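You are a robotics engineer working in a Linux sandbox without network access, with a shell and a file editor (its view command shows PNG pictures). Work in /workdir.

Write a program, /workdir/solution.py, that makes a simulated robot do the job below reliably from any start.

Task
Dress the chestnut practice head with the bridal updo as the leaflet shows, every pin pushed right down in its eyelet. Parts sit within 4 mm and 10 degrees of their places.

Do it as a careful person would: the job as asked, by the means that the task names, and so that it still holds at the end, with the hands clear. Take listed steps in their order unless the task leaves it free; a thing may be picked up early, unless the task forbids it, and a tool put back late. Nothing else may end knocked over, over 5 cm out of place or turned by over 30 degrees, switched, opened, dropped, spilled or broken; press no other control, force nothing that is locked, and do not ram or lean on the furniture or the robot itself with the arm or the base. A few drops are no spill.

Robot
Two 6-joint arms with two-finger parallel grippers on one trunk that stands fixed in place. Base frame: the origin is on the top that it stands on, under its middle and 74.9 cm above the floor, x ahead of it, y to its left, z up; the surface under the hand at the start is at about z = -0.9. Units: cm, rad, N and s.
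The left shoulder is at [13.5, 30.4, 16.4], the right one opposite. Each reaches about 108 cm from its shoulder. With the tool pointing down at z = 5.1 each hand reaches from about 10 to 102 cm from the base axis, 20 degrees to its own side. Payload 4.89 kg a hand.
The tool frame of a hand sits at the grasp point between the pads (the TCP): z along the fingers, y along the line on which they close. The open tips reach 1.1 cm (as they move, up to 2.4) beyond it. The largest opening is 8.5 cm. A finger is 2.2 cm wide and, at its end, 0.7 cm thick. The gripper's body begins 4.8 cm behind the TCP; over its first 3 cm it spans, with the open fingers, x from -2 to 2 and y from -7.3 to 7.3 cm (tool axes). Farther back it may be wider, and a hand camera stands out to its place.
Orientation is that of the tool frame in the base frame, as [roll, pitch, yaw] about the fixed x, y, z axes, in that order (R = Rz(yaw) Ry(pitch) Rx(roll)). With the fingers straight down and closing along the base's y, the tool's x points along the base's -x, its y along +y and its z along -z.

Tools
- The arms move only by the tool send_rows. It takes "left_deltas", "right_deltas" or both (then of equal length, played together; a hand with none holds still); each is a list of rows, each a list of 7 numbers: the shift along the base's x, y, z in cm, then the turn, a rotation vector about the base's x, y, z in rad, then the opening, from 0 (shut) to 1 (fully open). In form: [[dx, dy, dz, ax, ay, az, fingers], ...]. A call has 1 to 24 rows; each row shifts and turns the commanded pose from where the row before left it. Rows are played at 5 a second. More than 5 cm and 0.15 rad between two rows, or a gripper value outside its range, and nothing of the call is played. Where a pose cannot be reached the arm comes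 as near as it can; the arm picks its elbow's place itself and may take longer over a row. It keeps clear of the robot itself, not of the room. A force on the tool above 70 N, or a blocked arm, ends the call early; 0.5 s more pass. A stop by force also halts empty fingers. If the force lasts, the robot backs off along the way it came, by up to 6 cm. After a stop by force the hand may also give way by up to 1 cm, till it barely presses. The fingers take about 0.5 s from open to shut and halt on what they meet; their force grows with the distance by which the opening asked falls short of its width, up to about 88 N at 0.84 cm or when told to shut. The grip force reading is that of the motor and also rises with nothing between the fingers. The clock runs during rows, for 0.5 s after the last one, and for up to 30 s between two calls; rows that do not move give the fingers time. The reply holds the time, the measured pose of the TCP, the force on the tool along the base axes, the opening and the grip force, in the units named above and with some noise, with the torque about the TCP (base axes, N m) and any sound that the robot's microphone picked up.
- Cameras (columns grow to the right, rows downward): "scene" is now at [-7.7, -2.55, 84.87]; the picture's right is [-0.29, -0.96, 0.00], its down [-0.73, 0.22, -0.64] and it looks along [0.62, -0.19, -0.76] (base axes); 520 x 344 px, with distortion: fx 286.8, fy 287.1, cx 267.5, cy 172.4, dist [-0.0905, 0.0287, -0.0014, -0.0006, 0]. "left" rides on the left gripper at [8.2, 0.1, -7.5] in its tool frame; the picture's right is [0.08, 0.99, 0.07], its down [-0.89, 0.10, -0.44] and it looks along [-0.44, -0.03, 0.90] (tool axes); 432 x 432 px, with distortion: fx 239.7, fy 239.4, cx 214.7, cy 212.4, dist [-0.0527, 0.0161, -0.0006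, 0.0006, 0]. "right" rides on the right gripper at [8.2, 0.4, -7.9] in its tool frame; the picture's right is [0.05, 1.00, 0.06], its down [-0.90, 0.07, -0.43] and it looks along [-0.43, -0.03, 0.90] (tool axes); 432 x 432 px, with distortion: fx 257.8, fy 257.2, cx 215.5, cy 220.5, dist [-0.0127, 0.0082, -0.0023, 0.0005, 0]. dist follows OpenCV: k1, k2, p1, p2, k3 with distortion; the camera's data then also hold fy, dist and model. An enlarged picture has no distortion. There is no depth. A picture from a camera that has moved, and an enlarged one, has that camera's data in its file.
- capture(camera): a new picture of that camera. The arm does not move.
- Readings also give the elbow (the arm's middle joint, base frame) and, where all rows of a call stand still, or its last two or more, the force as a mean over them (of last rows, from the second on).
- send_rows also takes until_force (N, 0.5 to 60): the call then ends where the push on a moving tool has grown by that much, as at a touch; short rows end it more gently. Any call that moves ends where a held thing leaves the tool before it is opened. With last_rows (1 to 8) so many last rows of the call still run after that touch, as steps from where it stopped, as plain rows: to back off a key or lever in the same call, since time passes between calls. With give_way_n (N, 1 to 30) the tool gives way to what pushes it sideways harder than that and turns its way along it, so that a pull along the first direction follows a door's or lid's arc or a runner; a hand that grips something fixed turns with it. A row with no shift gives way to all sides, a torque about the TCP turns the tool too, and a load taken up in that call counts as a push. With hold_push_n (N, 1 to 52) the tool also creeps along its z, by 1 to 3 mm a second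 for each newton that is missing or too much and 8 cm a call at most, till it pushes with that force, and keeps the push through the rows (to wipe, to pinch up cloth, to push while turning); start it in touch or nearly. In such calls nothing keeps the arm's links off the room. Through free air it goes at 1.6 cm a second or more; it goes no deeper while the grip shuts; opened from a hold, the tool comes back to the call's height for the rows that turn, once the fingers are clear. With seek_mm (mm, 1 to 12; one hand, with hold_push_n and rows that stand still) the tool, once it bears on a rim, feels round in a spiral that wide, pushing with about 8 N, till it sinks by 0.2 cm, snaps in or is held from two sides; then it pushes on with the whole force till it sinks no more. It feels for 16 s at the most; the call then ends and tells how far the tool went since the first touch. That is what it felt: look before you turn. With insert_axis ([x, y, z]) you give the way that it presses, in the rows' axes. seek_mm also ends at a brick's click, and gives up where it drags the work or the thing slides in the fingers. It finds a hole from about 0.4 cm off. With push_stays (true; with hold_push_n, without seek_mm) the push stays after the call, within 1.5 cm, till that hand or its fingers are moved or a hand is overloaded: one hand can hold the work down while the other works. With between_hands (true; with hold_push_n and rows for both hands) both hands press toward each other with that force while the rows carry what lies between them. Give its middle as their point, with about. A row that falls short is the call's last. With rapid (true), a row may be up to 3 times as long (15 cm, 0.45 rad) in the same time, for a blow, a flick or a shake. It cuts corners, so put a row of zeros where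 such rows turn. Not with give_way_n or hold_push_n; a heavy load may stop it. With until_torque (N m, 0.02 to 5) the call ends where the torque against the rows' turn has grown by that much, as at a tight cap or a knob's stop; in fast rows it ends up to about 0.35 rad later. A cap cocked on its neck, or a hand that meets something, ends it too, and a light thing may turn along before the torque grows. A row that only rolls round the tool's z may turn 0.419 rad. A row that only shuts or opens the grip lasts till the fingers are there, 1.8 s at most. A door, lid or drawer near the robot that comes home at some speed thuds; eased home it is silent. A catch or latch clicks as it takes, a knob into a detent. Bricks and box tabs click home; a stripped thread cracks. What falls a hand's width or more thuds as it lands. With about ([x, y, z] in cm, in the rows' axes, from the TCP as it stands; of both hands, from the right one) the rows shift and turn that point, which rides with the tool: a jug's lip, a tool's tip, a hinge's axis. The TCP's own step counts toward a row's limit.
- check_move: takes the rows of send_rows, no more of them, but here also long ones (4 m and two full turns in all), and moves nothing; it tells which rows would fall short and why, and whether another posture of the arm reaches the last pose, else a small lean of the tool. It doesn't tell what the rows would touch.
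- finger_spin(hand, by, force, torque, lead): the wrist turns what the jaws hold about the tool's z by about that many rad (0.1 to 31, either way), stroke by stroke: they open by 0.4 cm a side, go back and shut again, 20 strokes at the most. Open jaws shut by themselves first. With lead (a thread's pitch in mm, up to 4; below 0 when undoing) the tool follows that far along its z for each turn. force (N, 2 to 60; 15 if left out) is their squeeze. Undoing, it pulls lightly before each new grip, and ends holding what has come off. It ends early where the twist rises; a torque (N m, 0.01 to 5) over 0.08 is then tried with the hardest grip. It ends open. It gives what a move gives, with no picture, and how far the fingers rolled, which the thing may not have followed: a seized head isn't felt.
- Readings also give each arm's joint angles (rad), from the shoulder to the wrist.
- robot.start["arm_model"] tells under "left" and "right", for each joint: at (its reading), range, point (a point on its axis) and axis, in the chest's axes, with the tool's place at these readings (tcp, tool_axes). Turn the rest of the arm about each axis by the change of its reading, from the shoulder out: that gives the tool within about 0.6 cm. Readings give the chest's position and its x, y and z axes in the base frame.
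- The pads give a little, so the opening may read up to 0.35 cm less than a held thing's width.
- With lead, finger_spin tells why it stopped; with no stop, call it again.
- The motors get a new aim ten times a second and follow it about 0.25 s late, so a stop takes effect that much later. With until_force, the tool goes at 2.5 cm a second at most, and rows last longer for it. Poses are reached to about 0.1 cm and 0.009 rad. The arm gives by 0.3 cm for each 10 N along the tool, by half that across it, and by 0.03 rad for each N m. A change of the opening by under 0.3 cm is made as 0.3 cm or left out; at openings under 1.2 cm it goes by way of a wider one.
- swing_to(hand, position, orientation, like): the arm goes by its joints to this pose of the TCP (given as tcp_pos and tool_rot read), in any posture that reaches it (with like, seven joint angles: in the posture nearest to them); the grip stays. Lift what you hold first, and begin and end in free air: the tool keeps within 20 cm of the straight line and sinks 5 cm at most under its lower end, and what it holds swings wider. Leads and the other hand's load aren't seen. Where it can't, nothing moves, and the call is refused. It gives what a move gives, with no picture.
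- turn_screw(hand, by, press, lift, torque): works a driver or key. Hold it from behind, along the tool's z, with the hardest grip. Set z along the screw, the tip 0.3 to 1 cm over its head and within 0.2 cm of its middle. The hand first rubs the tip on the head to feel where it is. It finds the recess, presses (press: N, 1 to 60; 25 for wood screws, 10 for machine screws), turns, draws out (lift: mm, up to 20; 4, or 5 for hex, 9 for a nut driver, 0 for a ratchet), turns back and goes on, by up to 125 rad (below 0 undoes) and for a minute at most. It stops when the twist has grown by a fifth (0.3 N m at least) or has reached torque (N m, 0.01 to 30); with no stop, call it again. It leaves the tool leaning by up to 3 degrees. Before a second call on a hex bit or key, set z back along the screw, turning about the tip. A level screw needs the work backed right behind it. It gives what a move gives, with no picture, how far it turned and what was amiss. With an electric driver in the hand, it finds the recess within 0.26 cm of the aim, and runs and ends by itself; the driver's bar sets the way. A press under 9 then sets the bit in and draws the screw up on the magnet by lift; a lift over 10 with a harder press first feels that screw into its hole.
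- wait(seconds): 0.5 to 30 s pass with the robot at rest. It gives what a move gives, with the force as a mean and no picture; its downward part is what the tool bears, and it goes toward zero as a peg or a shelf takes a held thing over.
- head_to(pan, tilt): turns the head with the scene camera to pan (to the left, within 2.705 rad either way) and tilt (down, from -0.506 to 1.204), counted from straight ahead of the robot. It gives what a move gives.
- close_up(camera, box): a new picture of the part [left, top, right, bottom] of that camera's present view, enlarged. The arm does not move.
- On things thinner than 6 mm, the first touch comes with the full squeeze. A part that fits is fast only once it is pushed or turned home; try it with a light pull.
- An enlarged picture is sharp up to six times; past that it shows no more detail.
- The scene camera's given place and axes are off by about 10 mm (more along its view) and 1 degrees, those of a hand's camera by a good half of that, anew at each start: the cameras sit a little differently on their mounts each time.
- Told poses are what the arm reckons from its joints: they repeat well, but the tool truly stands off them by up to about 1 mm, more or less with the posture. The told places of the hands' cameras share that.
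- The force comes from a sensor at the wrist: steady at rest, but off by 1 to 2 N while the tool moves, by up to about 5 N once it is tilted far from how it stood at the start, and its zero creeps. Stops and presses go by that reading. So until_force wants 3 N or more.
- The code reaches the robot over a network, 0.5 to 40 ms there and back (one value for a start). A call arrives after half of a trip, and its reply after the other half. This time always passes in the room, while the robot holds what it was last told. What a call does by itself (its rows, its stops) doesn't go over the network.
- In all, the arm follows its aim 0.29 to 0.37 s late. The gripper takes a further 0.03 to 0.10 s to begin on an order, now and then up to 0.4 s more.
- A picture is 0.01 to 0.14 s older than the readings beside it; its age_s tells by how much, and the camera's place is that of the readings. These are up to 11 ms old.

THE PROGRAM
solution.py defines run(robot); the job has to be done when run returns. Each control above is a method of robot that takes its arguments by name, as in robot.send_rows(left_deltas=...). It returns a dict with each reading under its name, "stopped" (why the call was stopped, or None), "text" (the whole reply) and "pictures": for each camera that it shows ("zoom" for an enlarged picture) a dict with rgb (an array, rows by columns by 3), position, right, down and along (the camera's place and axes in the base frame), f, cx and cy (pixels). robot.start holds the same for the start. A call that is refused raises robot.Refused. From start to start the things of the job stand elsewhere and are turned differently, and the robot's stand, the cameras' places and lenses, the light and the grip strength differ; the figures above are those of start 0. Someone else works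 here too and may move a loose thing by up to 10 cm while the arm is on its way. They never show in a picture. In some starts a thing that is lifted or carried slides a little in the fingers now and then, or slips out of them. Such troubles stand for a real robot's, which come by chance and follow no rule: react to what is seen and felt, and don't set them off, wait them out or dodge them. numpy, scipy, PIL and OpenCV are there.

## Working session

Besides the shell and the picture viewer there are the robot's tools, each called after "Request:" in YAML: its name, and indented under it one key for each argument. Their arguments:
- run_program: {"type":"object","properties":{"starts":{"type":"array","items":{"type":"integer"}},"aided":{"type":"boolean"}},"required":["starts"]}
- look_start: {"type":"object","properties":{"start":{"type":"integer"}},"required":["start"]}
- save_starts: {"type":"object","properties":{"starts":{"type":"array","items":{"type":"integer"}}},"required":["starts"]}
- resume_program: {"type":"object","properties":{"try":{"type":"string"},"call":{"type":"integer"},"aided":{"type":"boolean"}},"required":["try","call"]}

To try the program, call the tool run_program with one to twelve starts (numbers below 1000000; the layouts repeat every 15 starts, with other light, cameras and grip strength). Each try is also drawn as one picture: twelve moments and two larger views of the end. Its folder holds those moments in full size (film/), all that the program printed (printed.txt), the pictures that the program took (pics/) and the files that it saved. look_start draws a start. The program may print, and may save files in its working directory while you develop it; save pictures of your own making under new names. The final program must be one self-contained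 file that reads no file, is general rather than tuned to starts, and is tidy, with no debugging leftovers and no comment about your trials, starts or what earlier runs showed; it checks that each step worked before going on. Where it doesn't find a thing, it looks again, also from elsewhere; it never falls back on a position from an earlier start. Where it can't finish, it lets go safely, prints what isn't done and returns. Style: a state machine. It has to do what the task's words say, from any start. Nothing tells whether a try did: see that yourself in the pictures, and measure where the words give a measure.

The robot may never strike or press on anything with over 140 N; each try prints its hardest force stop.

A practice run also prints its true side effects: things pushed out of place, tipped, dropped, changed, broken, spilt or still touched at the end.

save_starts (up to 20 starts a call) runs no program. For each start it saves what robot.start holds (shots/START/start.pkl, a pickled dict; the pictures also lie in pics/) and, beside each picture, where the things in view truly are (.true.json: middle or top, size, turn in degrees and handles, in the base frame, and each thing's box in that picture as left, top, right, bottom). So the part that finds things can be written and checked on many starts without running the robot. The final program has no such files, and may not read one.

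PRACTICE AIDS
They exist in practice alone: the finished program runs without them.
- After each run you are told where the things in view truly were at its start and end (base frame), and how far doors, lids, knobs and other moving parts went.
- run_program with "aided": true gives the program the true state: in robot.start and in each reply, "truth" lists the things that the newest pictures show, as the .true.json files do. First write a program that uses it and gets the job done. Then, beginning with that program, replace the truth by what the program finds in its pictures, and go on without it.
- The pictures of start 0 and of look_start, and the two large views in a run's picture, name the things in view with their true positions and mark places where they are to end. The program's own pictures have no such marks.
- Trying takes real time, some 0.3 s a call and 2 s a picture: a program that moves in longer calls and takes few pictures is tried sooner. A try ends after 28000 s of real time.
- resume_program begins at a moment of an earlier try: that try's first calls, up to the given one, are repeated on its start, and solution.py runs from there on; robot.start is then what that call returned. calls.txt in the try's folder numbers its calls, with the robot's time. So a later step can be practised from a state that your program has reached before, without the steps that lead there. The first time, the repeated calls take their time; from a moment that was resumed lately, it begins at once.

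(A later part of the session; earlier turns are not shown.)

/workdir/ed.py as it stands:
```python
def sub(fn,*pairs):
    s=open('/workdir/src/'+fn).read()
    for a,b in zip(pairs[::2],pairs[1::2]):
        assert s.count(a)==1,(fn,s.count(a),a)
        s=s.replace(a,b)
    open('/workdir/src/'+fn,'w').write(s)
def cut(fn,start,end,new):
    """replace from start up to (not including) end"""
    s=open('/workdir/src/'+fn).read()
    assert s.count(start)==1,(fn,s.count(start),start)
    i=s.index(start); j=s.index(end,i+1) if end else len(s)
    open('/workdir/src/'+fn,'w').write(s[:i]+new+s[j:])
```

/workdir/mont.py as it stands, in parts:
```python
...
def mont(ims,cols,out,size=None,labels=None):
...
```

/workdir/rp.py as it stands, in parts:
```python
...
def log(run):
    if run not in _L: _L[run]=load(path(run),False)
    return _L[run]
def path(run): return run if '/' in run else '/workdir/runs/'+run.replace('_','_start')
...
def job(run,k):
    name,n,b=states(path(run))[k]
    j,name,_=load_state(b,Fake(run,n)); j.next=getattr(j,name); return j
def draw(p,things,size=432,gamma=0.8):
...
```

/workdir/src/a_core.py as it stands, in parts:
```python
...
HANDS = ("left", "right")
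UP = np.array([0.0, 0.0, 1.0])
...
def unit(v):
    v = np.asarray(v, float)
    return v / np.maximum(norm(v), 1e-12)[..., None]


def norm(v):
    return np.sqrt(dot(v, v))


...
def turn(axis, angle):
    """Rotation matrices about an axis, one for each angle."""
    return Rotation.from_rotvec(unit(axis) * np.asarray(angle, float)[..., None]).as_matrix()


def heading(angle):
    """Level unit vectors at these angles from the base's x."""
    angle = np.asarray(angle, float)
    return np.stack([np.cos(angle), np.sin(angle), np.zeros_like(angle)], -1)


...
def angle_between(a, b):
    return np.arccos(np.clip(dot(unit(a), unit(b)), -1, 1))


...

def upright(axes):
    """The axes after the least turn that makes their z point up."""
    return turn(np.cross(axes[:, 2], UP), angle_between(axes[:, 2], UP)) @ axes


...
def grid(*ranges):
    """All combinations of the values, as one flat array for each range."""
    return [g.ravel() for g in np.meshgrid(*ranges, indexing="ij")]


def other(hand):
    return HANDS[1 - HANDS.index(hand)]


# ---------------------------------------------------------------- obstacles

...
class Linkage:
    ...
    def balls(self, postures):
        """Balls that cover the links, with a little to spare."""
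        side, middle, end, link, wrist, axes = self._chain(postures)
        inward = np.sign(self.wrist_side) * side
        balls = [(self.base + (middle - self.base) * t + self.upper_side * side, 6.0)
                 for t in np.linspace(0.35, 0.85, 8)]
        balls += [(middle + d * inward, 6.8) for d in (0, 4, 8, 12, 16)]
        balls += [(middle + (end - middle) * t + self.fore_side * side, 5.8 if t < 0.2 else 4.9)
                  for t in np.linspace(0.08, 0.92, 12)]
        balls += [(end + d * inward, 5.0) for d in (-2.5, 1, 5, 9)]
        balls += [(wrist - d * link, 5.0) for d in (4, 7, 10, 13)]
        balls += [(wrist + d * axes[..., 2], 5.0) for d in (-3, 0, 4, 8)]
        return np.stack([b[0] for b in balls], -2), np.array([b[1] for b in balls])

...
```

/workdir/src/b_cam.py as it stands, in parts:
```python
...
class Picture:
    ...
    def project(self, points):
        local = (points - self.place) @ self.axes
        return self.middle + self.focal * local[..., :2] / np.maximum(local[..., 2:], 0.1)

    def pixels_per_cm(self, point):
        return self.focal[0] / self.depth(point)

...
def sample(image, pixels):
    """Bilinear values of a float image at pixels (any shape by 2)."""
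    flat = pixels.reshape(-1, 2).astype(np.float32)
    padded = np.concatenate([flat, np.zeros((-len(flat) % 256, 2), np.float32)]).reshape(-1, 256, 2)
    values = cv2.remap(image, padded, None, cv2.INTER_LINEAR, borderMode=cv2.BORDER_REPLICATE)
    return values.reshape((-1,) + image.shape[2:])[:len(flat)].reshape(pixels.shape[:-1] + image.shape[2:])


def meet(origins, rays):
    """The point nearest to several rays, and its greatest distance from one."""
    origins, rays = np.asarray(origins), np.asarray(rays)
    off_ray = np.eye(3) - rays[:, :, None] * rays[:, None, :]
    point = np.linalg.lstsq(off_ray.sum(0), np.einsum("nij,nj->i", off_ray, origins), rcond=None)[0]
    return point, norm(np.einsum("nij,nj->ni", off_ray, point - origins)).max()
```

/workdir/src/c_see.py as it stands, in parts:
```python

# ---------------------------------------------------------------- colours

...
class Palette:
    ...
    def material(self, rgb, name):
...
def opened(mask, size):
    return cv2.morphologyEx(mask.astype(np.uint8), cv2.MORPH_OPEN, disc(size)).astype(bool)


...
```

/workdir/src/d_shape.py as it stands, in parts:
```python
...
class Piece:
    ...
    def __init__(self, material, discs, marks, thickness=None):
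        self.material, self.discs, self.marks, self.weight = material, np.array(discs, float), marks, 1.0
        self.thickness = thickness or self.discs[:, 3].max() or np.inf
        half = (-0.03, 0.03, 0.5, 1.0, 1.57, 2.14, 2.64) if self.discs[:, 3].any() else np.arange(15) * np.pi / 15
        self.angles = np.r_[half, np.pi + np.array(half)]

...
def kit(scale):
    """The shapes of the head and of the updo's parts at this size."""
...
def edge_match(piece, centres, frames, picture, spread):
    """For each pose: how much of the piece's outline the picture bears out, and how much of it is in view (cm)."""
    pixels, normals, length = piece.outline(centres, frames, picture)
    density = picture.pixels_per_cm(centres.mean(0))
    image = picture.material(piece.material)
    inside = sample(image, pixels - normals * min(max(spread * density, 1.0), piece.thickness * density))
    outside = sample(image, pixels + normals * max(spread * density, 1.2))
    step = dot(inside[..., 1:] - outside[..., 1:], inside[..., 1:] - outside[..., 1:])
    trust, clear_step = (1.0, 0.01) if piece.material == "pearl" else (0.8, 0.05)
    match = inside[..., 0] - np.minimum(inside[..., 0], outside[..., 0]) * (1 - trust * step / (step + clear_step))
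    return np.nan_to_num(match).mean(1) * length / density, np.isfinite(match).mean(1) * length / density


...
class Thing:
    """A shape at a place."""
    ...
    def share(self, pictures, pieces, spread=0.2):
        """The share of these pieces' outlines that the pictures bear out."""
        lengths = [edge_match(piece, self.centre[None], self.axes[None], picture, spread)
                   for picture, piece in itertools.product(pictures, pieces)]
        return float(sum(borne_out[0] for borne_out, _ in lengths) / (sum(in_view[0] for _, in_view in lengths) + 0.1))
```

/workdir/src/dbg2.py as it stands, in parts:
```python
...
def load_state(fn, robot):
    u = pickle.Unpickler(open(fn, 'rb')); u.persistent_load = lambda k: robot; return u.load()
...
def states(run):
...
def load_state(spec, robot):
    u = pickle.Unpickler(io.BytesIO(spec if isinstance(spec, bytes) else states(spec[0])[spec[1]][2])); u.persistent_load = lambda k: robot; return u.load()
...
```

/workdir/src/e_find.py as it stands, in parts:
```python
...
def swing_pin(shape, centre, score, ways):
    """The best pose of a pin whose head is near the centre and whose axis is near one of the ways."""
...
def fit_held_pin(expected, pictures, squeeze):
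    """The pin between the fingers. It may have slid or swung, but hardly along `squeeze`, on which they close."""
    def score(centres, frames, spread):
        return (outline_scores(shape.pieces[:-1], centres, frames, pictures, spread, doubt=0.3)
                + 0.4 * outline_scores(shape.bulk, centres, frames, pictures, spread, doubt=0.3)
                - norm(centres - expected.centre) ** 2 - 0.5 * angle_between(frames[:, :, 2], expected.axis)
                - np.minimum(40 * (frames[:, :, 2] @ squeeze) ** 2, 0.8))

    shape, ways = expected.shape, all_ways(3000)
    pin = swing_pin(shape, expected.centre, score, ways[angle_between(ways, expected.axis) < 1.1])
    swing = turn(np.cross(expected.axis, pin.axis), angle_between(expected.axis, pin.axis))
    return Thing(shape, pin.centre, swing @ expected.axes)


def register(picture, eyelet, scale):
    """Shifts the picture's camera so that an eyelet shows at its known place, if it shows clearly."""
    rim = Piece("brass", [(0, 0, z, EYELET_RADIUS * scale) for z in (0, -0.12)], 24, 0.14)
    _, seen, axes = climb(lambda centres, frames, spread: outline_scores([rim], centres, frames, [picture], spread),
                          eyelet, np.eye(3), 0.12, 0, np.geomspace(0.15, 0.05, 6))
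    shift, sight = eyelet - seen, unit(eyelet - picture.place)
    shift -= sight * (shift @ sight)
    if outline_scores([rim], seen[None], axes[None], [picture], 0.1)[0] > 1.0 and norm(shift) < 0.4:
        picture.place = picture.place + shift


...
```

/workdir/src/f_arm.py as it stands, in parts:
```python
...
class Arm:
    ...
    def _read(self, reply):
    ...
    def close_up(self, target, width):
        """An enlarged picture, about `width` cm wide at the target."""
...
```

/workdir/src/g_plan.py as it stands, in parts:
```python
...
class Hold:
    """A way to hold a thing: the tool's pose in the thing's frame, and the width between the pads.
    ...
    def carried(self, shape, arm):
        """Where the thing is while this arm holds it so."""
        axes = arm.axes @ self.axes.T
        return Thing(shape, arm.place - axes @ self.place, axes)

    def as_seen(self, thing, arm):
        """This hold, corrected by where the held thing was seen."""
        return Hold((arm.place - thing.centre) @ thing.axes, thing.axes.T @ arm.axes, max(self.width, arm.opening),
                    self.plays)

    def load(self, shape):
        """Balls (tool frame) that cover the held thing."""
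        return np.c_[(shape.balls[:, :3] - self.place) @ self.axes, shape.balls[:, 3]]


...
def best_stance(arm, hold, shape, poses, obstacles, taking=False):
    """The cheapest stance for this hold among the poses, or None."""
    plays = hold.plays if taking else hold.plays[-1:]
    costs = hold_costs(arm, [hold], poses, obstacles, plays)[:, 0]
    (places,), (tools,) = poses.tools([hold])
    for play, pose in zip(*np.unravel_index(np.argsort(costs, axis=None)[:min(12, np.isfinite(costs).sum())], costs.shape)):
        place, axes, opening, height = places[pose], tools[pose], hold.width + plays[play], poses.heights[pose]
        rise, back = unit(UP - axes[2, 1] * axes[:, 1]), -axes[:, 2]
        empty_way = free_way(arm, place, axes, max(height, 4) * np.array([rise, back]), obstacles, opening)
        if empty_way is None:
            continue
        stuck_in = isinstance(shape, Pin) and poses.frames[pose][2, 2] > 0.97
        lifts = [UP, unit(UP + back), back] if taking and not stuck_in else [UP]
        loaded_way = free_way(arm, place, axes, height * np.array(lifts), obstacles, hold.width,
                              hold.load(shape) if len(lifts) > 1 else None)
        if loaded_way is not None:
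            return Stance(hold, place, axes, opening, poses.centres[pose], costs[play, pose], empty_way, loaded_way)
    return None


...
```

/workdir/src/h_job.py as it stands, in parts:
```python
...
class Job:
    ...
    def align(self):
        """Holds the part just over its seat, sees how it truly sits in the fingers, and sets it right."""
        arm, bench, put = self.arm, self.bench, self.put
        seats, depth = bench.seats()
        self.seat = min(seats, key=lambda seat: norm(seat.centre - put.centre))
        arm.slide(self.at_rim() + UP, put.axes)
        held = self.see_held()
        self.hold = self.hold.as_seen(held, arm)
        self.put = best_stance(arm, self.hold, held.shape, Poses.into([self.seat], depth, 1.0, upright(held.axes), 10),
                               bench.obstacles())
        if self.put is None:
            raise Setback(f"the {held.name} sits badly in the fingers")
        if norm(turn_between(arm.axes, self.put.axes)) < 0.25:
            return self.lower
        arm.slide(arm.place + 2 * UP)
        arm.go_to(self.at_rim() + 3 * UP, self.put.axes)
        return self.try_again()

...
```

View /workdir/start0/pics/000_scene.png

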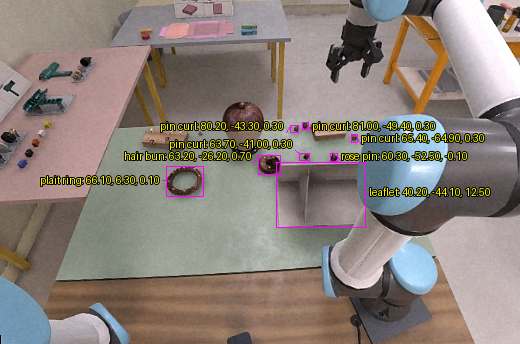

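```bash
cd /workdir
for s in 15 17 22; do grep -h "pick\|inspect" runs/027_start$s/trace.txt | awk '/inspect/{n=$6} /pick n=/{printf "%s %s/%s gf %s; ", n,$7,$9,$11}'; echo; done
cat > e1.py <<'E'
from ed import *
sub('a_core.py','''def upright(axes):
    """The axes after the least turn that makes their z point up."""
    return turn(np.cross(axes[:, 2], UP), angle_between(axes[:, 2], UP)) @ axes
''','''def swung(axes, way):
    """The axes after the least turn that makes their z point this way."""
    return turn(np.cross(axes[:, 2], way), angle_between(axes[:, 2], way)) @ axes
''','''def other(hand):
    return HANDS[1 - HANDS.index(hand)]


''','',
'self.upper_side * side, 6.0)','self.upper_side * side, 8.8)',
'5.8 if t < 0.2 else 4.9)','6.5 - 1.7 * t)')
cut('b_cam.py','def meet(','# ---------------------------------------------------------------- colours','')
sub('e_find.py','''    pin = swing_pin(shape, expected.centre, score, ways[angle_between(ways, expected.axis) < 1.1])
    swing = turn(np.cross(expected.axis, pin.axis), angle_between(expected.axis, pin.axis))
    return Thing(shape, pin.centre, swing @ expected.axes)
''','''    return swing_pin(shape, expected.centre, score, ways[angle_between(ways, expected.axis) < 1.1])
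''')
sub('g_plan.py','''        return Hold((arm.place - thing.centre) @ thing.axes, thing.axes.T @ arm.axes, max(self.width, arm.opening),
                    self.plays)
''','''        axes = thing.axes if isinstance(thing.shape, Hoop) else swung(arm.axes @ self.axes.T, thing.axis)
        return Hold((arm.place - thing.centre) @ axes, axes.T @ arm.axes, max(self.width, arm.opening), self.plays)
''','max(height, 4) * np.array','max(height, 3) * np.array')
sub('h_job.py','upright(held.axes)','swung(held.axes, UP)')
E
python e1.py
```

```text
bun 3.03/3.12 gf 57.8; ring 2.4/2.38 gf 72.8; pearl 1.35/1.36 gf 58.8; pearl 1.35/1.36 gf 57.7; pearl 1.32/1.36 gf 57.2; pearl 1.32/1.36 gf 57.0; blossom 2.97/2.98 gf 65.4; blossom 1.8/1.87 gf 52.4; blossom 1.77/1.87 gf 53.0; blossom 1.83/1.87 gf 52.2; blossom 1.83/1.87 gf 51.4; blossom 1.11/1.87 gf 0.1; blossom 1.8/1.87 gf 53.2; curl 1.77/2.41 gf 7.1; curl 1.77/2.41 gf 7.6; curl 1.77/2.41 gf 8.3; curl 1.77/2.41 gf 7.2; curl 1.77/2.41 gf 7.1; curl 1.71/2.41 gf 7.3; curl 5.19/3.97 gf 0.1; curl 3.15/3.95 gf 3.1; curl 1.71/2.41 gf 7.9; curl 1.77/2.41 gf 7.5; rose 2.73/2.76 gf 57.8; 
bun 3.53/3.59 gf 72.6; ring 2.64/2.73 gf 72.9; pearl 1.56/1.56 gf 54.4; pearl 1.56/1.56 gf 44.7; pearl 1.51/1.56 gf 74.6; pearl 1.51/1.56 gf 74.9; blossom 2.09/2.14 gf 74.5; blossom 2.09/2.14 gf 74.8; blossom 2.04/2.14 gf 74.9; blossom 2.09/2.14 gf 74.6; curl 1.97/2.76 gf 8.7; curl 1.99/2.76 gf 6.4; curl 1.97/2.76 gf 9.8; curl 1.87/2.76 gf 13.2; curl 1.97/2.76 gf 8.9; curl 1.97/2.76 gf 7.7; curl 1.92/2.76 gf 9.4; curl 1.97/2.76 gf 8.7; curl 1.99/2.76 gf 7.5; rose 3.12/3.17 gf 72.7; rose 3.12/3.17 gf 72.2; rose 3.12/3.17 gf 72.9; rose 3.17/3.17 gf 72.7; rose 3.07/3.17 gf 72.8; 
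bun 3.2/3.15 gf 67.9; ring 2.3/2.39 gf 66.0; pearl 1.33/1.37 gf 70.6; pearl 1.36/1.37 gf 70.8; pearl 1.36/1.37 gf 43.4; pearl 1.33/1.37 gf 42.6; blossom 1.76/1.88 gf 71.1; blossom 1.83/1.88 gf 70.7; blossom 1.83/1.88 gf 70.9; blossom 1.79/1.88 gf 71.4; curl 1.76/2.42 gf 10.6; curl 1.79/2.42 gf 9.7; curl 1.79/2.42 gf 9.9; curl 1.72/2.42 gf 12.1; curl 1.79/2.42 gf 9.9; curl 1.76/2.42 gf 11.4; curl 1.79/2.42 gf 9.7; curl 3.59/2.42 gf 0.0; curl 1.83/2.42 gf 8.9; curl 1.76/2.42 gf 11.1; curl 1.79/2.42 gf 9.3; rose 4.02/2.78 gf 0.1; rose 2.77/2.78 gf 68.5; rose 2.73/2.78 gf 69.7; rose 2.77/2.78 gf 68.6; rose 2.77/2.78 gf 68.8; rose 2.73/2.78 gf 68.7; Traceback (most recent call last):
  File "/workdir/e1.py", line 15, in <module>
    cut('b_cam.py','def meet(','# ---------------------------------------------------------------- colours','')
    ~~~^^^^^^^^^^^^^^^^^^^^^^^^^^^^^^^^^^^^^^^^^^^^^^^^^^^^^^^^^^^^^^^^^^^^^^^^^^^^^^^^^^^^^^^^^^^^^^^^^^^^^^^^
  File "/workdir/ed.py", line 11, in cut
    i=s.index(start); j=s.index(end,i+1) if end else len(s)
                        ~~~~~~~^^^^^^^^^
ValueError: substring not found
```

```bash
cd /workdir && python - <<'E'
s=open('e1.py').read()
i=s.index("sub('a_core.py'"); j=s.index("cut('b_cam.py'")
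s=s[:i]+s[j:].replace("'def meet(','# ---------------------------------------------------------------- colours'","'\\n\\ndef meet(',None")
exec(s)
E
tail -5 src/b_cam.py
cat > t5.py <<'E'
"""replays every see_held of a run: fit against later evidence"""
from rp import *
import sys,re
from multiprocessing import Pool
def cases(run):
    S=states(path(run)); out=[]
    for k,(name,n,b) in S.items():
        if name=='align' and k+1 in S:
            j=load_state(b,None)[0]
            if not isinstance(j.part.shape,Pin): continue
            j2=load_state(S[k+1][2],None)[0]
            ok=S[k+1][0]=='lower' and S[k+2][0]=='press'
            # pose of the arm at the time of the pictures
            L=log(run); m=n
            while L[m]['name']!='close_up': m+=1
            j.arm._read(L[m-1]['rep'])
            out.append((run,k,ok,j.hold.carried(j.part.shape,j.arm),j2.views,j.arm.axes[:,1],j2.hold.carried(j.part.shape,j.arm),j2.seat))
    return out
if __name__=='__main__':
    C=sum(Pool(2).map(cases,[f'{sys.argv[1]}_{s}' for s in sys.argv[2:]]),[])
    pickle.dump(C,open(f'tmp/held{sys.argv[1]}.pkl','wb')); print(len(C),[(c[0],c[1],c[3].name) for c in C if not c[2]])
E
python t5.py 027 15 17 18 22 26 27
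```

```text
    """Bilinear values of a float image at pixels (any shape by 2)."""
    flat = pixels.reshape(-1, 2).astype(np.float32)
    padded = np.concatenate([flat, np.zeros((-len(flat) % 256, 2), np.float32)]).reshape(-1, 256, 2)
    values = cv2.remap(image, padded, None, cv2.INTER_LINEAR, borderMode=cv2.BORDER_REPLICATE)
    return values.reshape((-1,) + image.shape[2:])[:len(flat)].reshape(pixels.shape[:-1] + image.shape[2:])
97 [('027_15', 29, 'pearl'), ('027_15', 31, 'pearl'), ('027_15', 59, 'blossom'), ('027_17', 64, 'blossom'), ('027_17', 65, 'blossom'), ('027_17', 135, 'rose'), ('027_17', 144, 'rose'), ('027_17', 156, 'rose'), ('027_17', 168, 'rose'), ('027_18', 22, 'pearl'), ('027_18', 23, 'pearl'), ('027_18', 31, 'pearl'), ('027_18', 129, 'rose'), ('027_18', 139, 'rose'), ('027_18', 151, 'rose'), ('027_22', 36, 'pearl'), ('027_22', 38, 'pearl'), ('027_22', 75, 'blossom'), ('027_22', 159, 'rose'), ('027_22', 171, 'rose'), ('027_22', 183, 'rose'), ('027_22', 192, 'rose'), ('027_27', 100, 'curl'), ('027_27', 102, 'curl')]
```

```bash
cd /workdir && cat > e1.py <<'E'
from ed import *
sub('d_shape.py','''    return np.nan_to_num(match).mean(1) * length / density, np.isfinite(match).mean(1) * length / density
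''','''    in_view, match = np.isfinite(match).mean(1), np.nan_to_num(match)
    lopsided = norm((match[..., None] * normals).mean(1)) if piece.slender else 0
    return (match.mean(1) - 0.8 * lopsided) * length / density, in_view * length / density
''','''        self.thickness = thickness or self.discs[:, 3].max() or np.inf
''','''        self.thickness = thickness or self.discs[:, 3].max() or np.inf
        self.slender = 0 < self.discs[:, 3].max() < 0.2
''','''    """For each pose: how much of the piece's outline the picture bears out, and how much of it is in view (cm)."""
''','''    """For each pose: how much of the piece's outline the picture bears out, and how much of it is in view (cm).

    A slender piece has to show on both its sides, or any edge behind it would do.
    """
''')
E
python e1.py
cat > t6.py <<'E'
from rp import *
import sys
from multiprocessing import Pool
C=pickle.load(open(f'tmp/held{sys.argv[1]}.pkl','rb'))
tip=lambda t:t.centre+t.shape.bottom*t.axis
def one(i):
    run,k,ok,exp,views,sq,old,seat=C[i]
    exp.shape=old.shape=kit(exp.shape.scale)[exp.name]
    t=fit_held_pin(exp,views,sq)
    return t.centre,t.axes,np.array([t.share([v],t.shape.pieces[:1]) for v in views]),t.share(views,t.shape.pieces[:-1])
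if __name__=='__main__':
    R=Pool(2).map(one,range(len(C))); ims=[];lab=[]
    for (run,k,ok,exp,views,sq,old,seat),(c,a,sh,s2) in zip(C,R):
        exp.shape=old.shape=kit(exp.shape.scale)[exp.name]; t=Thing(exp.shape,c,a); d=tip(t)-tip(old)
        if not ok or norm(d[:2])>.08 or sh.max()<.4: print(run,k,ok,exp.name,'new-old',d,'new-exp',tip(t)-tip(exp),sh,round(s2,2))
        if f'{run[4:]}:{k}' in sys.argv[2:]:
            ims+=[draw(v,[t],330) for v in views]; lab+=[f'{run} {k}']*len(views)
    if ims: mont(ims,5,'tmp/a.png',(330,330),lab)
E
python t6.py 027 15:29 22:36 27:100 18:31 22:75 17:135 22:192
```

```text
027_15 29 False pearl new-old [ 0. -0.  0.] new-exp [-0.04  0.21 -0.14] [0.81 0.53] 0.75
027_15 31 False pearl new-old [ 0.   -0.36 -0.02] new-exp [ 0.04 -0.05 -0.  ] [0.81 0.54] 0.74
027_15 59 False blossom new-old [-0.  0. -0.] new-exp [-0.01 -0.14 -0.01] [0.54 0.8 ] 0.44
027_15 161 True rose new-old [-0.01 -0.   -0.01] new-exp [ 0.05 -0.06 -0.05] [0.13 0.21 0.28] 0.37
027_17 64 False blossom new-old [-1.61 -0.75 -0.95] new-exp [ 0.2   0.45 -0.16] [0.38 0.9 ] 0.38
027_17 65 False blossom new-old [ 0.04  0.01 -0.01] new-exp [-0.8  -1.69  0.5 ] [0.15 0.79 0.89] 0.59
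027_17 135 False rose new-old [-0.09 -0.12  0.08] new-exp [-0.09 -0.12  0.08] [0.38 0.  ] 0.54
027_17 144 False rose new-old [-0.03 -0.13  0.06] new-exp [-0.03 -0.13  0.06] [0.32 0.01] 0.57
027_17 156 False rose new-old [ 0.03 -0.08 -0.05] new-exp [ 0.03 -0.08 -0.05] [0.31 0.04 0.08] 0.54
027_17 168 False rose new-old [-0.   -0.02  0.04] new-exp [-0.   -0.02  0.04] [0.12 0.07] 0.49
027_17 180 True rose new-old [ 0.02 -0.02 -0.01] new-exp [ 0.09 -0.14  0.07] [0.36 0.07] 0.58
027_18 22 False pearl new-old [-0.   -0.01 -0.  ] new-exp [-0.05  0.03 -0.09] [0.43 0.84 0.85] 0.72
027_18 23 False pearl new-old [-0.01  0.01  0.01] new-exp [-0.25 -0.02  0.05] [0.3  0.85 0.83] 0.72
027_18 31 False pearl new-old [0.03 0.06 0.02] new-exp [-0.13  0.59 -0.02] [0.69 0.45] 0.53
027_18 102 True curl new-old [-0.01  0.09 -0.04] new-exp [-0.18  0.07 -0.03] [0.3  0.78] 0.48
027_18 129 False rose new-old [-0.03 -0.01 -0.11] new-exp [-0.03 -0.01 -0.11] [0.13 0.06] 0.55
027_18 139 False rose new-old [ 0.01  0.01 -0.14] new-exp [ 0.01  0.01 -0.14] [0.   0.2  0.18] 0.36
027_18 151 False rose new-old [ 0.08 -0.09 -0.05] new-exp [ 0.08 -0.09 -0.05] [0.08 0.19] 0.57
027_22 36 False pearl new-old [ 0.01 -0.14  0.  ] new-exp [0.01 0.3  0.05] [0.65 0.44] 0.55
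027_22 38 False pearl new-old [ 0.02 -0.6   0.01] new-exp [-0.01 -0.36  0.1 ] [0.54 0.39] 0.5
027_22 75 False blossom new-old [-0.02  0.02 -0.02] new-exp [-0.1   0.07 -0.02] [0.36 0.64 0.84] 0.53
027_22 77 True blossom new-old [-0.18  0.08 -0.  ] new-exp [-0.11  0.1  -0.04] [0.33 0.81 0.55] 0.47
027_22 159 False rose new-old [ 0.03  0.06 -0.12] new-exp [ 0.03  0.06 -0.12] [0.17 0.19] 0.53
027_22 171 False rose new-old [-0.09  0.01 -0.16] new-exp [-0.09  0.01 -0.16] [0.   0.11 0.01] 0.34
027_22 183 False rose new-old [-0.07 -0.06 -0.2 ] new-exp [-0.07 -0.06 -0.2 ] [0.   0.04 0.06] 0.35
027_22 192 False rose new-old [ 0.    0.01 -0.  ] new-exp [-0.02 -0.08 -0.11] [0.   0.21 0.33] 0.4
027_22 194 True rose new-old [ 0.03  0.02 -0.  ] new-exp [ 0.02  0.05 -0.  ] [0.   0.28 0.17] 0.38
027_27 29 True pearl new-old [0.05 0.1  0.02] new-exp [-0.07  0.23 -0.13] [0.69 0.55] 0.62
027_27 100 False curl new-old [ 0.   -0.11 -0.02] new-exp [-0.08  0.2   0.05] [0.04 0.7  0.37] 0.48
027_27 102 False curl new-old [-0.26  0.01  0.03] new-exp [-0.01 -0.06  0.05] [0.06 0.78 0.83] 0.72
```

View /workdir/tmp/a.png

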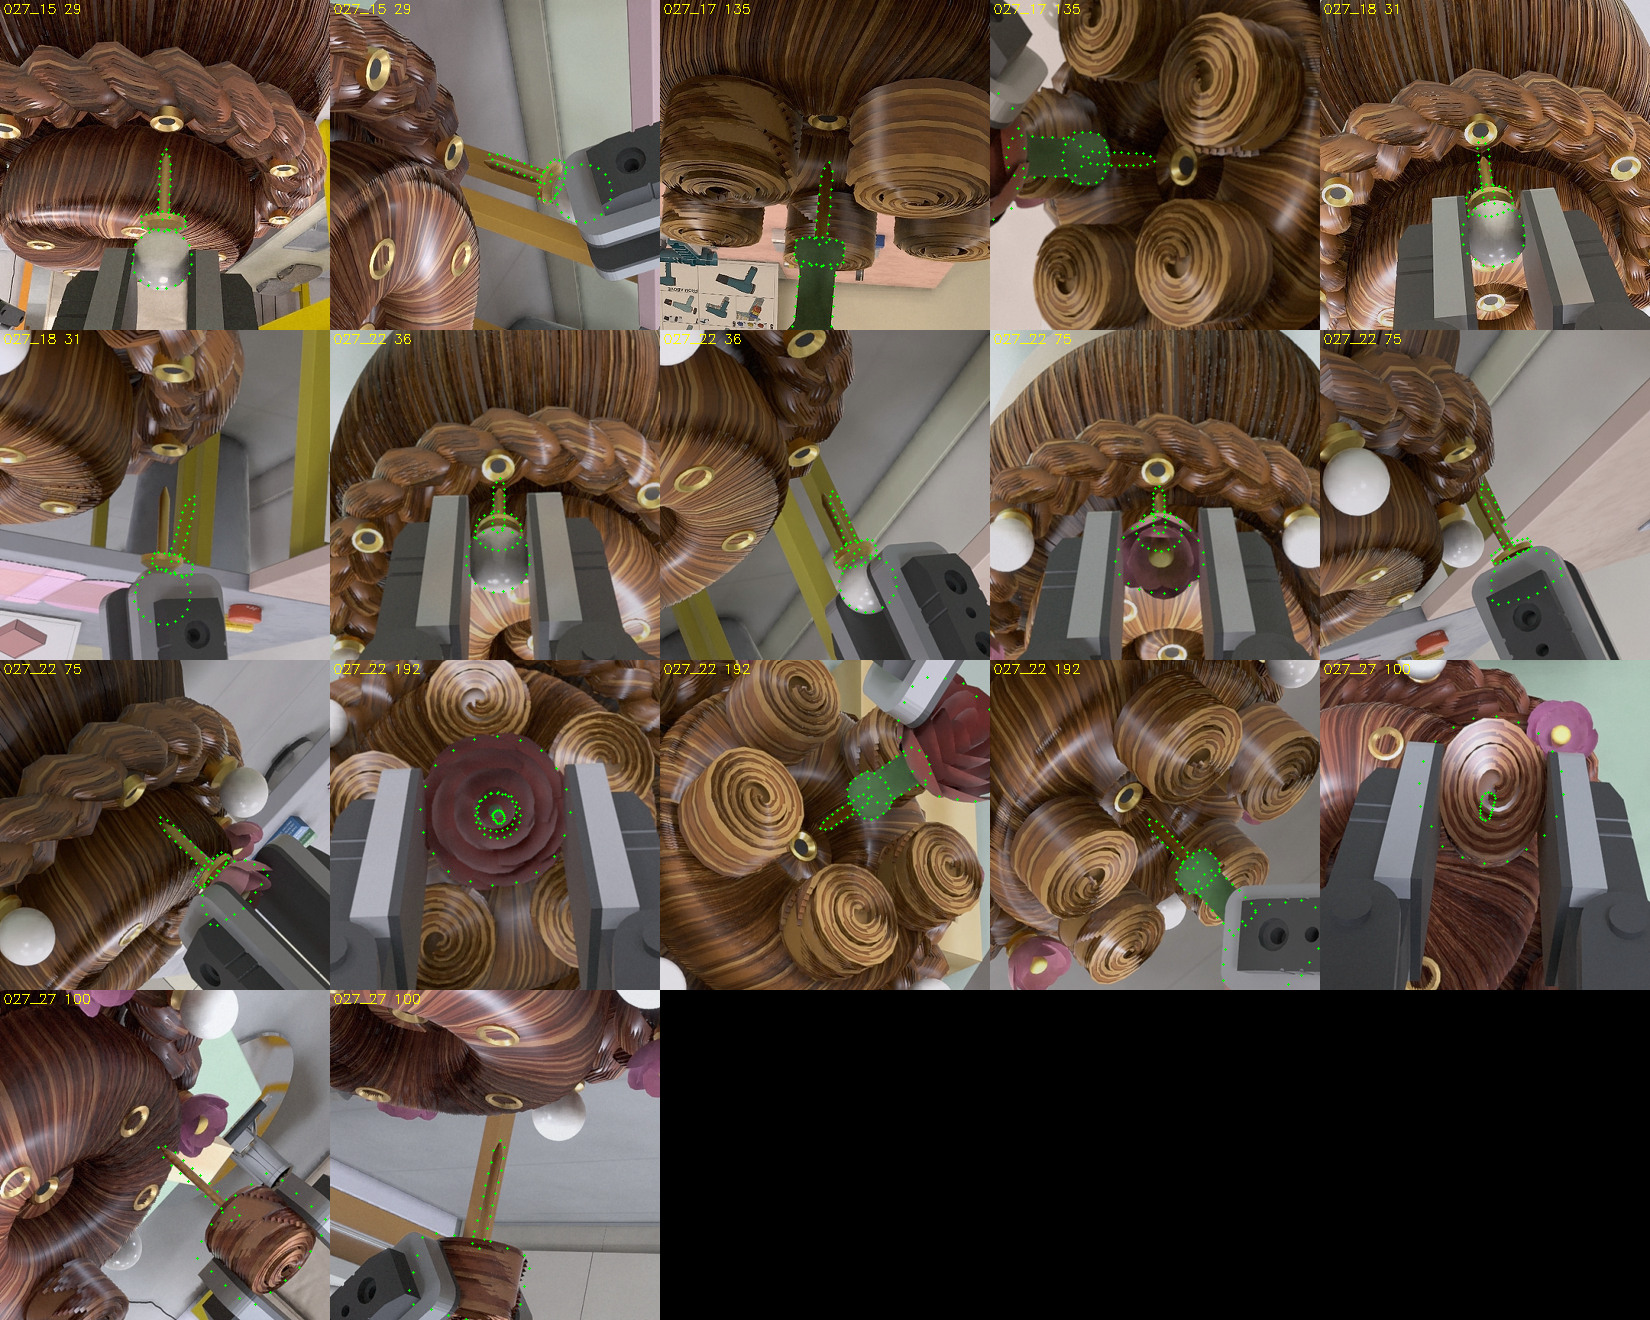

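```bash
cd /workdir && cat > e1.py <<'E'
from ed import *
sub('e_find.py','''def register(''','''def brass_behind(picture, pin):
    """How much of the ground beside a pin's shaft is broad and brass-coloured, so that it could pass for the shaft."""
    along, aside = grid(np.linspace(pin.shape.bottom, pin.shape.collar - 0.6, 8), np.linspace(-0.7, 0.7, 15))
    points = pin.centre + np.outer(along, pin.axis) + np.outer(aside, unit(np.cross(pin.axis, pin.centre - picture.place)))
    broad = opened(picture.material("brass")[..., 0] > 0.6, 0.4 * picture.pixels_per_cm(pin.centre))
    return sample(broad.astype(np.float32), picture.project(points)).mean()


def register(''')
E
python e1.py; cat > t7.py <<'E'
from rp import *
C=pickle.load(open(f'tmp/held027.pkl','rb')); ims=[];lab=[]
for run,k,ok,exp,views,sq,old,seat in C:
    b=np.array([brass_behind(v,exp) for v in views])
    if b.max()>0.03: print(run,k,ok,exp.name,b)
E
python t7.py
```

```text
027_15 29 False pearl [0.   0.08]
027_15 31 False pearl [0.   0.43]
027_15 33 True pearl [0.   0.54]
027_15 47 True pearl [0.  0.  0.4]
027_15 68 True blossom [0.   0.   0.47]
027_15 75 True blossom [0.39 0.36 0.  ]
027_15 118 True curl [0.07 0.02]
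027_15 130 True curl [0.  0.1]
027_15 154 True curl [0.22 0.   0.  ]
027_17 50 True blossom [0.   0.   0.07]
027_17 65 False blossom [0.44 0.   0.  ]
027_18 31 False pearl [0.  0.4]
027_18 33 True pearl [0.  0.4]
027_18 74 True blossom [0.04 0.09 0.  ]
027_18 81 True blossom [0.14 0.   0.  ]
027_18 88 True curl [0.   0.05]
027_18 102 True curl [0.28 0.  ]
027_18 109 True curl [0.   0.07]
027_22 36 False pearl [0.   0.45]
027_22 38 False pearl [0.   0.46]
027_22 40 True pearl [0.   0.62]
027_22 61 True blossom [0.   0.   0.39]
027_22 75 False blossom [0.   0.32 0.  ]
027_22 77 True blossom [0.   0.   0.33]
027_22 142 True curl [0.29 0.   0.  ]
027_26 57 True blossom [0.   0.   0.09]
027_26 71 True blossom [0.  0.1 0. ]
027_27 22 True pearl [0.07 0.  ]
027_27 29 True pearl [0.03 0.63]
027_27 43 True pearl [0.37 0.   0.  ]
027_27 76 True blossom [0.45 0.   0.17]
027_27 100 False curl [0.  0.  0.4]
027_27 102 False curl [0.   0.41 0.  ]
027_27 104 True curl [0.  0.  0.4]
```

```bash
cd /workdir && sed -i 's/\[..., 0\] > 0.6, 0.4 \* picture.pixels_per_cm/[..., 0] > 0.4, 0.4 * picture.pixels_per_cm/' src/e_find.py && python t7.py | awk '{printf "%s; ", $0}' | sed 's/027_//g; s/  */ /g'; echo
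cat > t8.py <<'E'
from rp import *
ims=[];lab=[]
for run,k in (('027_26',96),('027_26',76),('027_26',81)):
    j=job(run,k); L=log(run); n=states(path(run))[k][1]
    while L[n]['name']!='close_up': n+=1
    j.robot.n=n; j.arm._read(L[n-1]['rep']); j.arm.settled=True
    p=j.arm.close_up(j.part.centre,8); P=[p]+(j.views if k==96 else [])
    for p in P:
        m=p.material('hair'); c=sample(m,p.project(j.part.centre+.8*UP+.8*heading(np.arange(8)))); z=c[:,1]+1j*c[:,2]
        print(k,j.part.share([p],j.part.shape.bulk,.5),np.degrees(np.angle(z)).round(),abs(z))
        ims.append(draw(p,[j.part],300)); lab.append(str(k))
j=job('027_15',86); ims+=[draw(p,[j.part],300) for p in j.views]; lab+=['15']*2
j0=job('027_15',85); print(j0.next.__name__,j0.part.centre,j0.part.axis,j.part.centre,[j.part.share([p],j.part.shape.bulk,.4) for p in j.views])
mont(ims,4,'tmp/a.png',(300,300),lab)
E
python t8.py
```

```text
15 29 False pearl [0. 0.43]; 15 31 False pearl [0. 0.51]; 15 33 True pearl [0. 0.57]; 15 47 True pearl [0. 0. 0.69]; 15 68 True blossom [0. 0. 0.55]; 15 75 True blossom [0.39 0.38 0.03]; 15 118 True curl [0.07 0.02]; 15 130 True curl [0. 0.24]; 15 154 True curl [0.24 0. 0. ]; 17 50 True blossom [0. 0. 0.17]; 17 65 False blossom [0.44 0. 0.03]; 17 97 True curl [0. 0.03]; 18 31 False pearl [0. 0.4]; 18 33 True pearl [0. 0.4]; 18 74 True blossom [0.05 0.13 0. ]; 18 81 True blossom [0.17 0. 0. ]; 18 88 True curl [0. 0.05]; 18 102 True curl [0.29 0. ]; 18 109 True curl [0. 0.07]; 22 36 False pearl [0. 0.53]; 22 38 False pearl [0. 0.49]; 22 40 True pearl [0. 0.63]; 22 61 True blossom [0. 0.02 0.39]; 22 75 False blossom [0. 0.41 0. ]; 22 77 True blossom [0. 0. 0.42]; 22 142 True curl [0.3 0. 0. ]; 26 36 True pearl [0.04 0. ]; 26 57 True blossom [0. 0. 0.18]; 26 71 True blossom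 [0. 0.17 0. ]; 27 22 True pearl [0.09 0. ]; 27 29 True pearl [0.03 0.68]; 27 43 True pearl [0.39 0. 0. ]; 27 76 True blossom [0.45 0. 0.2 ]; 27 100 False curl [0. 0.11 0.41]; 27 102 False curl [0. 0.42 0. ]; 27 104 True curl [0. 0. 0.41]; Traceback (most recent call last):
  File "/workdir/t8.py", line 10, in <module>
    print(k,j.part.share([p],j.part.shape.bulk,.5),np.degrees(np.angle(z)).round(),abs(z))
            ~~~~~~~~~~~~^^^^^^^^^^^^^^^^^^^^^^^^^^
  File "/workdir/src/d_shape.py", line 221, in share
    lengths = [edge_match(piece, self.centre[None], self.axes[None], picture, spread)
               ~~~~~~~~~~^^^^^^^^^^^^^^^^^^^^^^^^^^^^^^^^^^^^^^^^^^^^^^^^^^^^^^^^^^^^
  File "/workdir/src/d_shape.py", line 148, in edge_match
    lopsided = norm((match[..., None] * normals).mean(1)) if piece.slender else 0
                                                             ^^^^^^^^^^^^^
AttributeError: 'Piece' object has no attribute 'slender'
```

View /workdir/tmp/a.png

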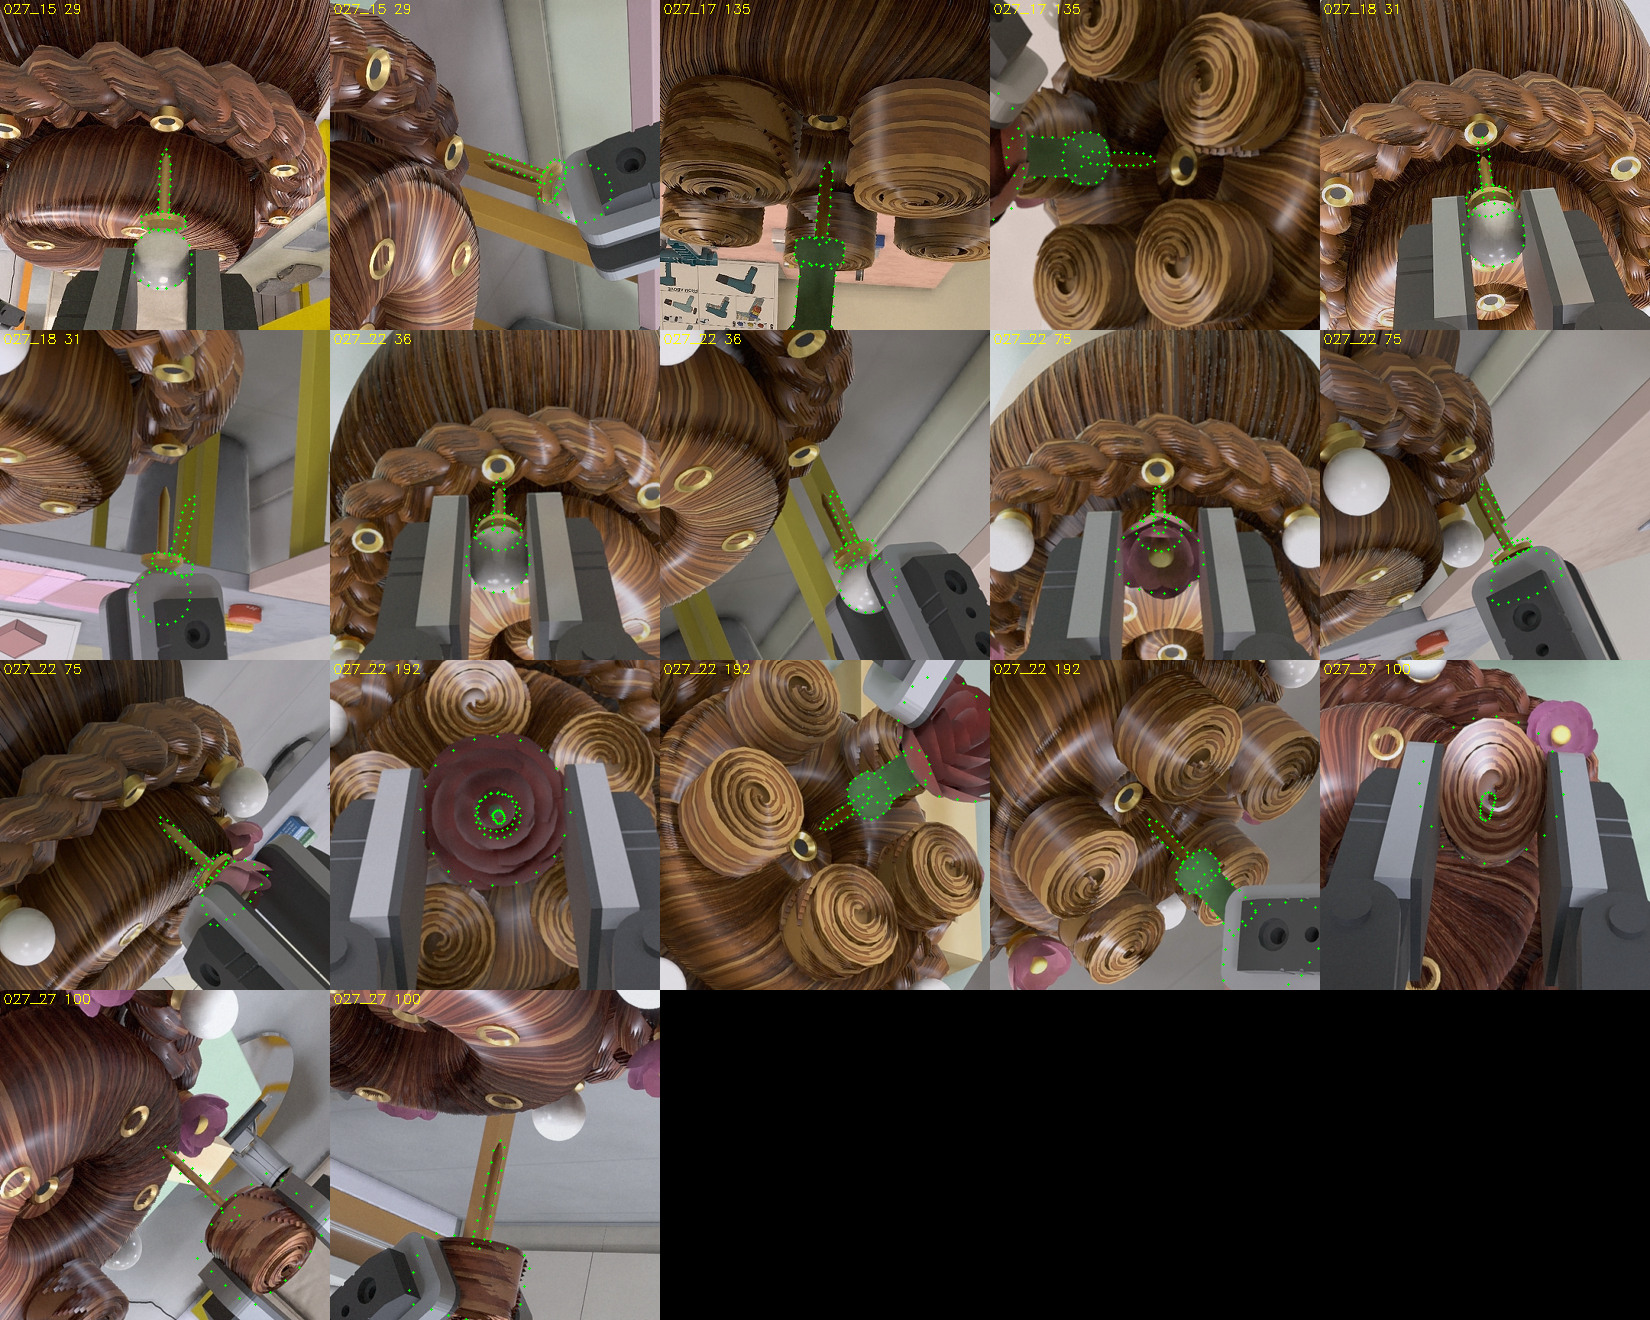

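```bash
cd /workdir && python - <<'E'
from ed import *
sub('d_shape.py','''        self.slender = 0 < self.discs[:, 3].max() < 0.2
''','','if piece.slender else','if 0 < piece.discs[:, 3].max() < 0.2 else')
E
python t8.py
```

```text
96 0.14936950310656374 [-30. -28. -24. -21. -16. -16. -27. -30.] [0.32 0.32 0.36 0.4  0.43 0.42 0.34 0.32]
96 0.9519477483820744 [6. 4. 5. 5. 4. 4. 5. 5.] [0.88 0.88 0.87 0.88 0.86 0.86 0.88 0.88]
96 0.9307467608990705 [9. 9. 8. 9. 8. 9. 8. 8.] [1.02 1.03 1.04 1.04 1.05 1.03 1.02 1.02]
76 0.9352653965920045 [ 8. 15.  7.  7.  7.  7.  7.  8.] [0.99 1.55 1.01 0.98 0.99 0.97 0.97 0.97]
81 0.9541086996787514 [ 8.  7.  8.  7.  7.  8.  7. 15.] [0.98 0.99 0.98 0.99 1.01 0.98 1.   1.62]
inspect [88.28 16.33  2.99] [-0.09 -0.02  1.  ] [62.04  3.48  1.3 ] [0.9806940476452207, 0.1569613081790563]
```

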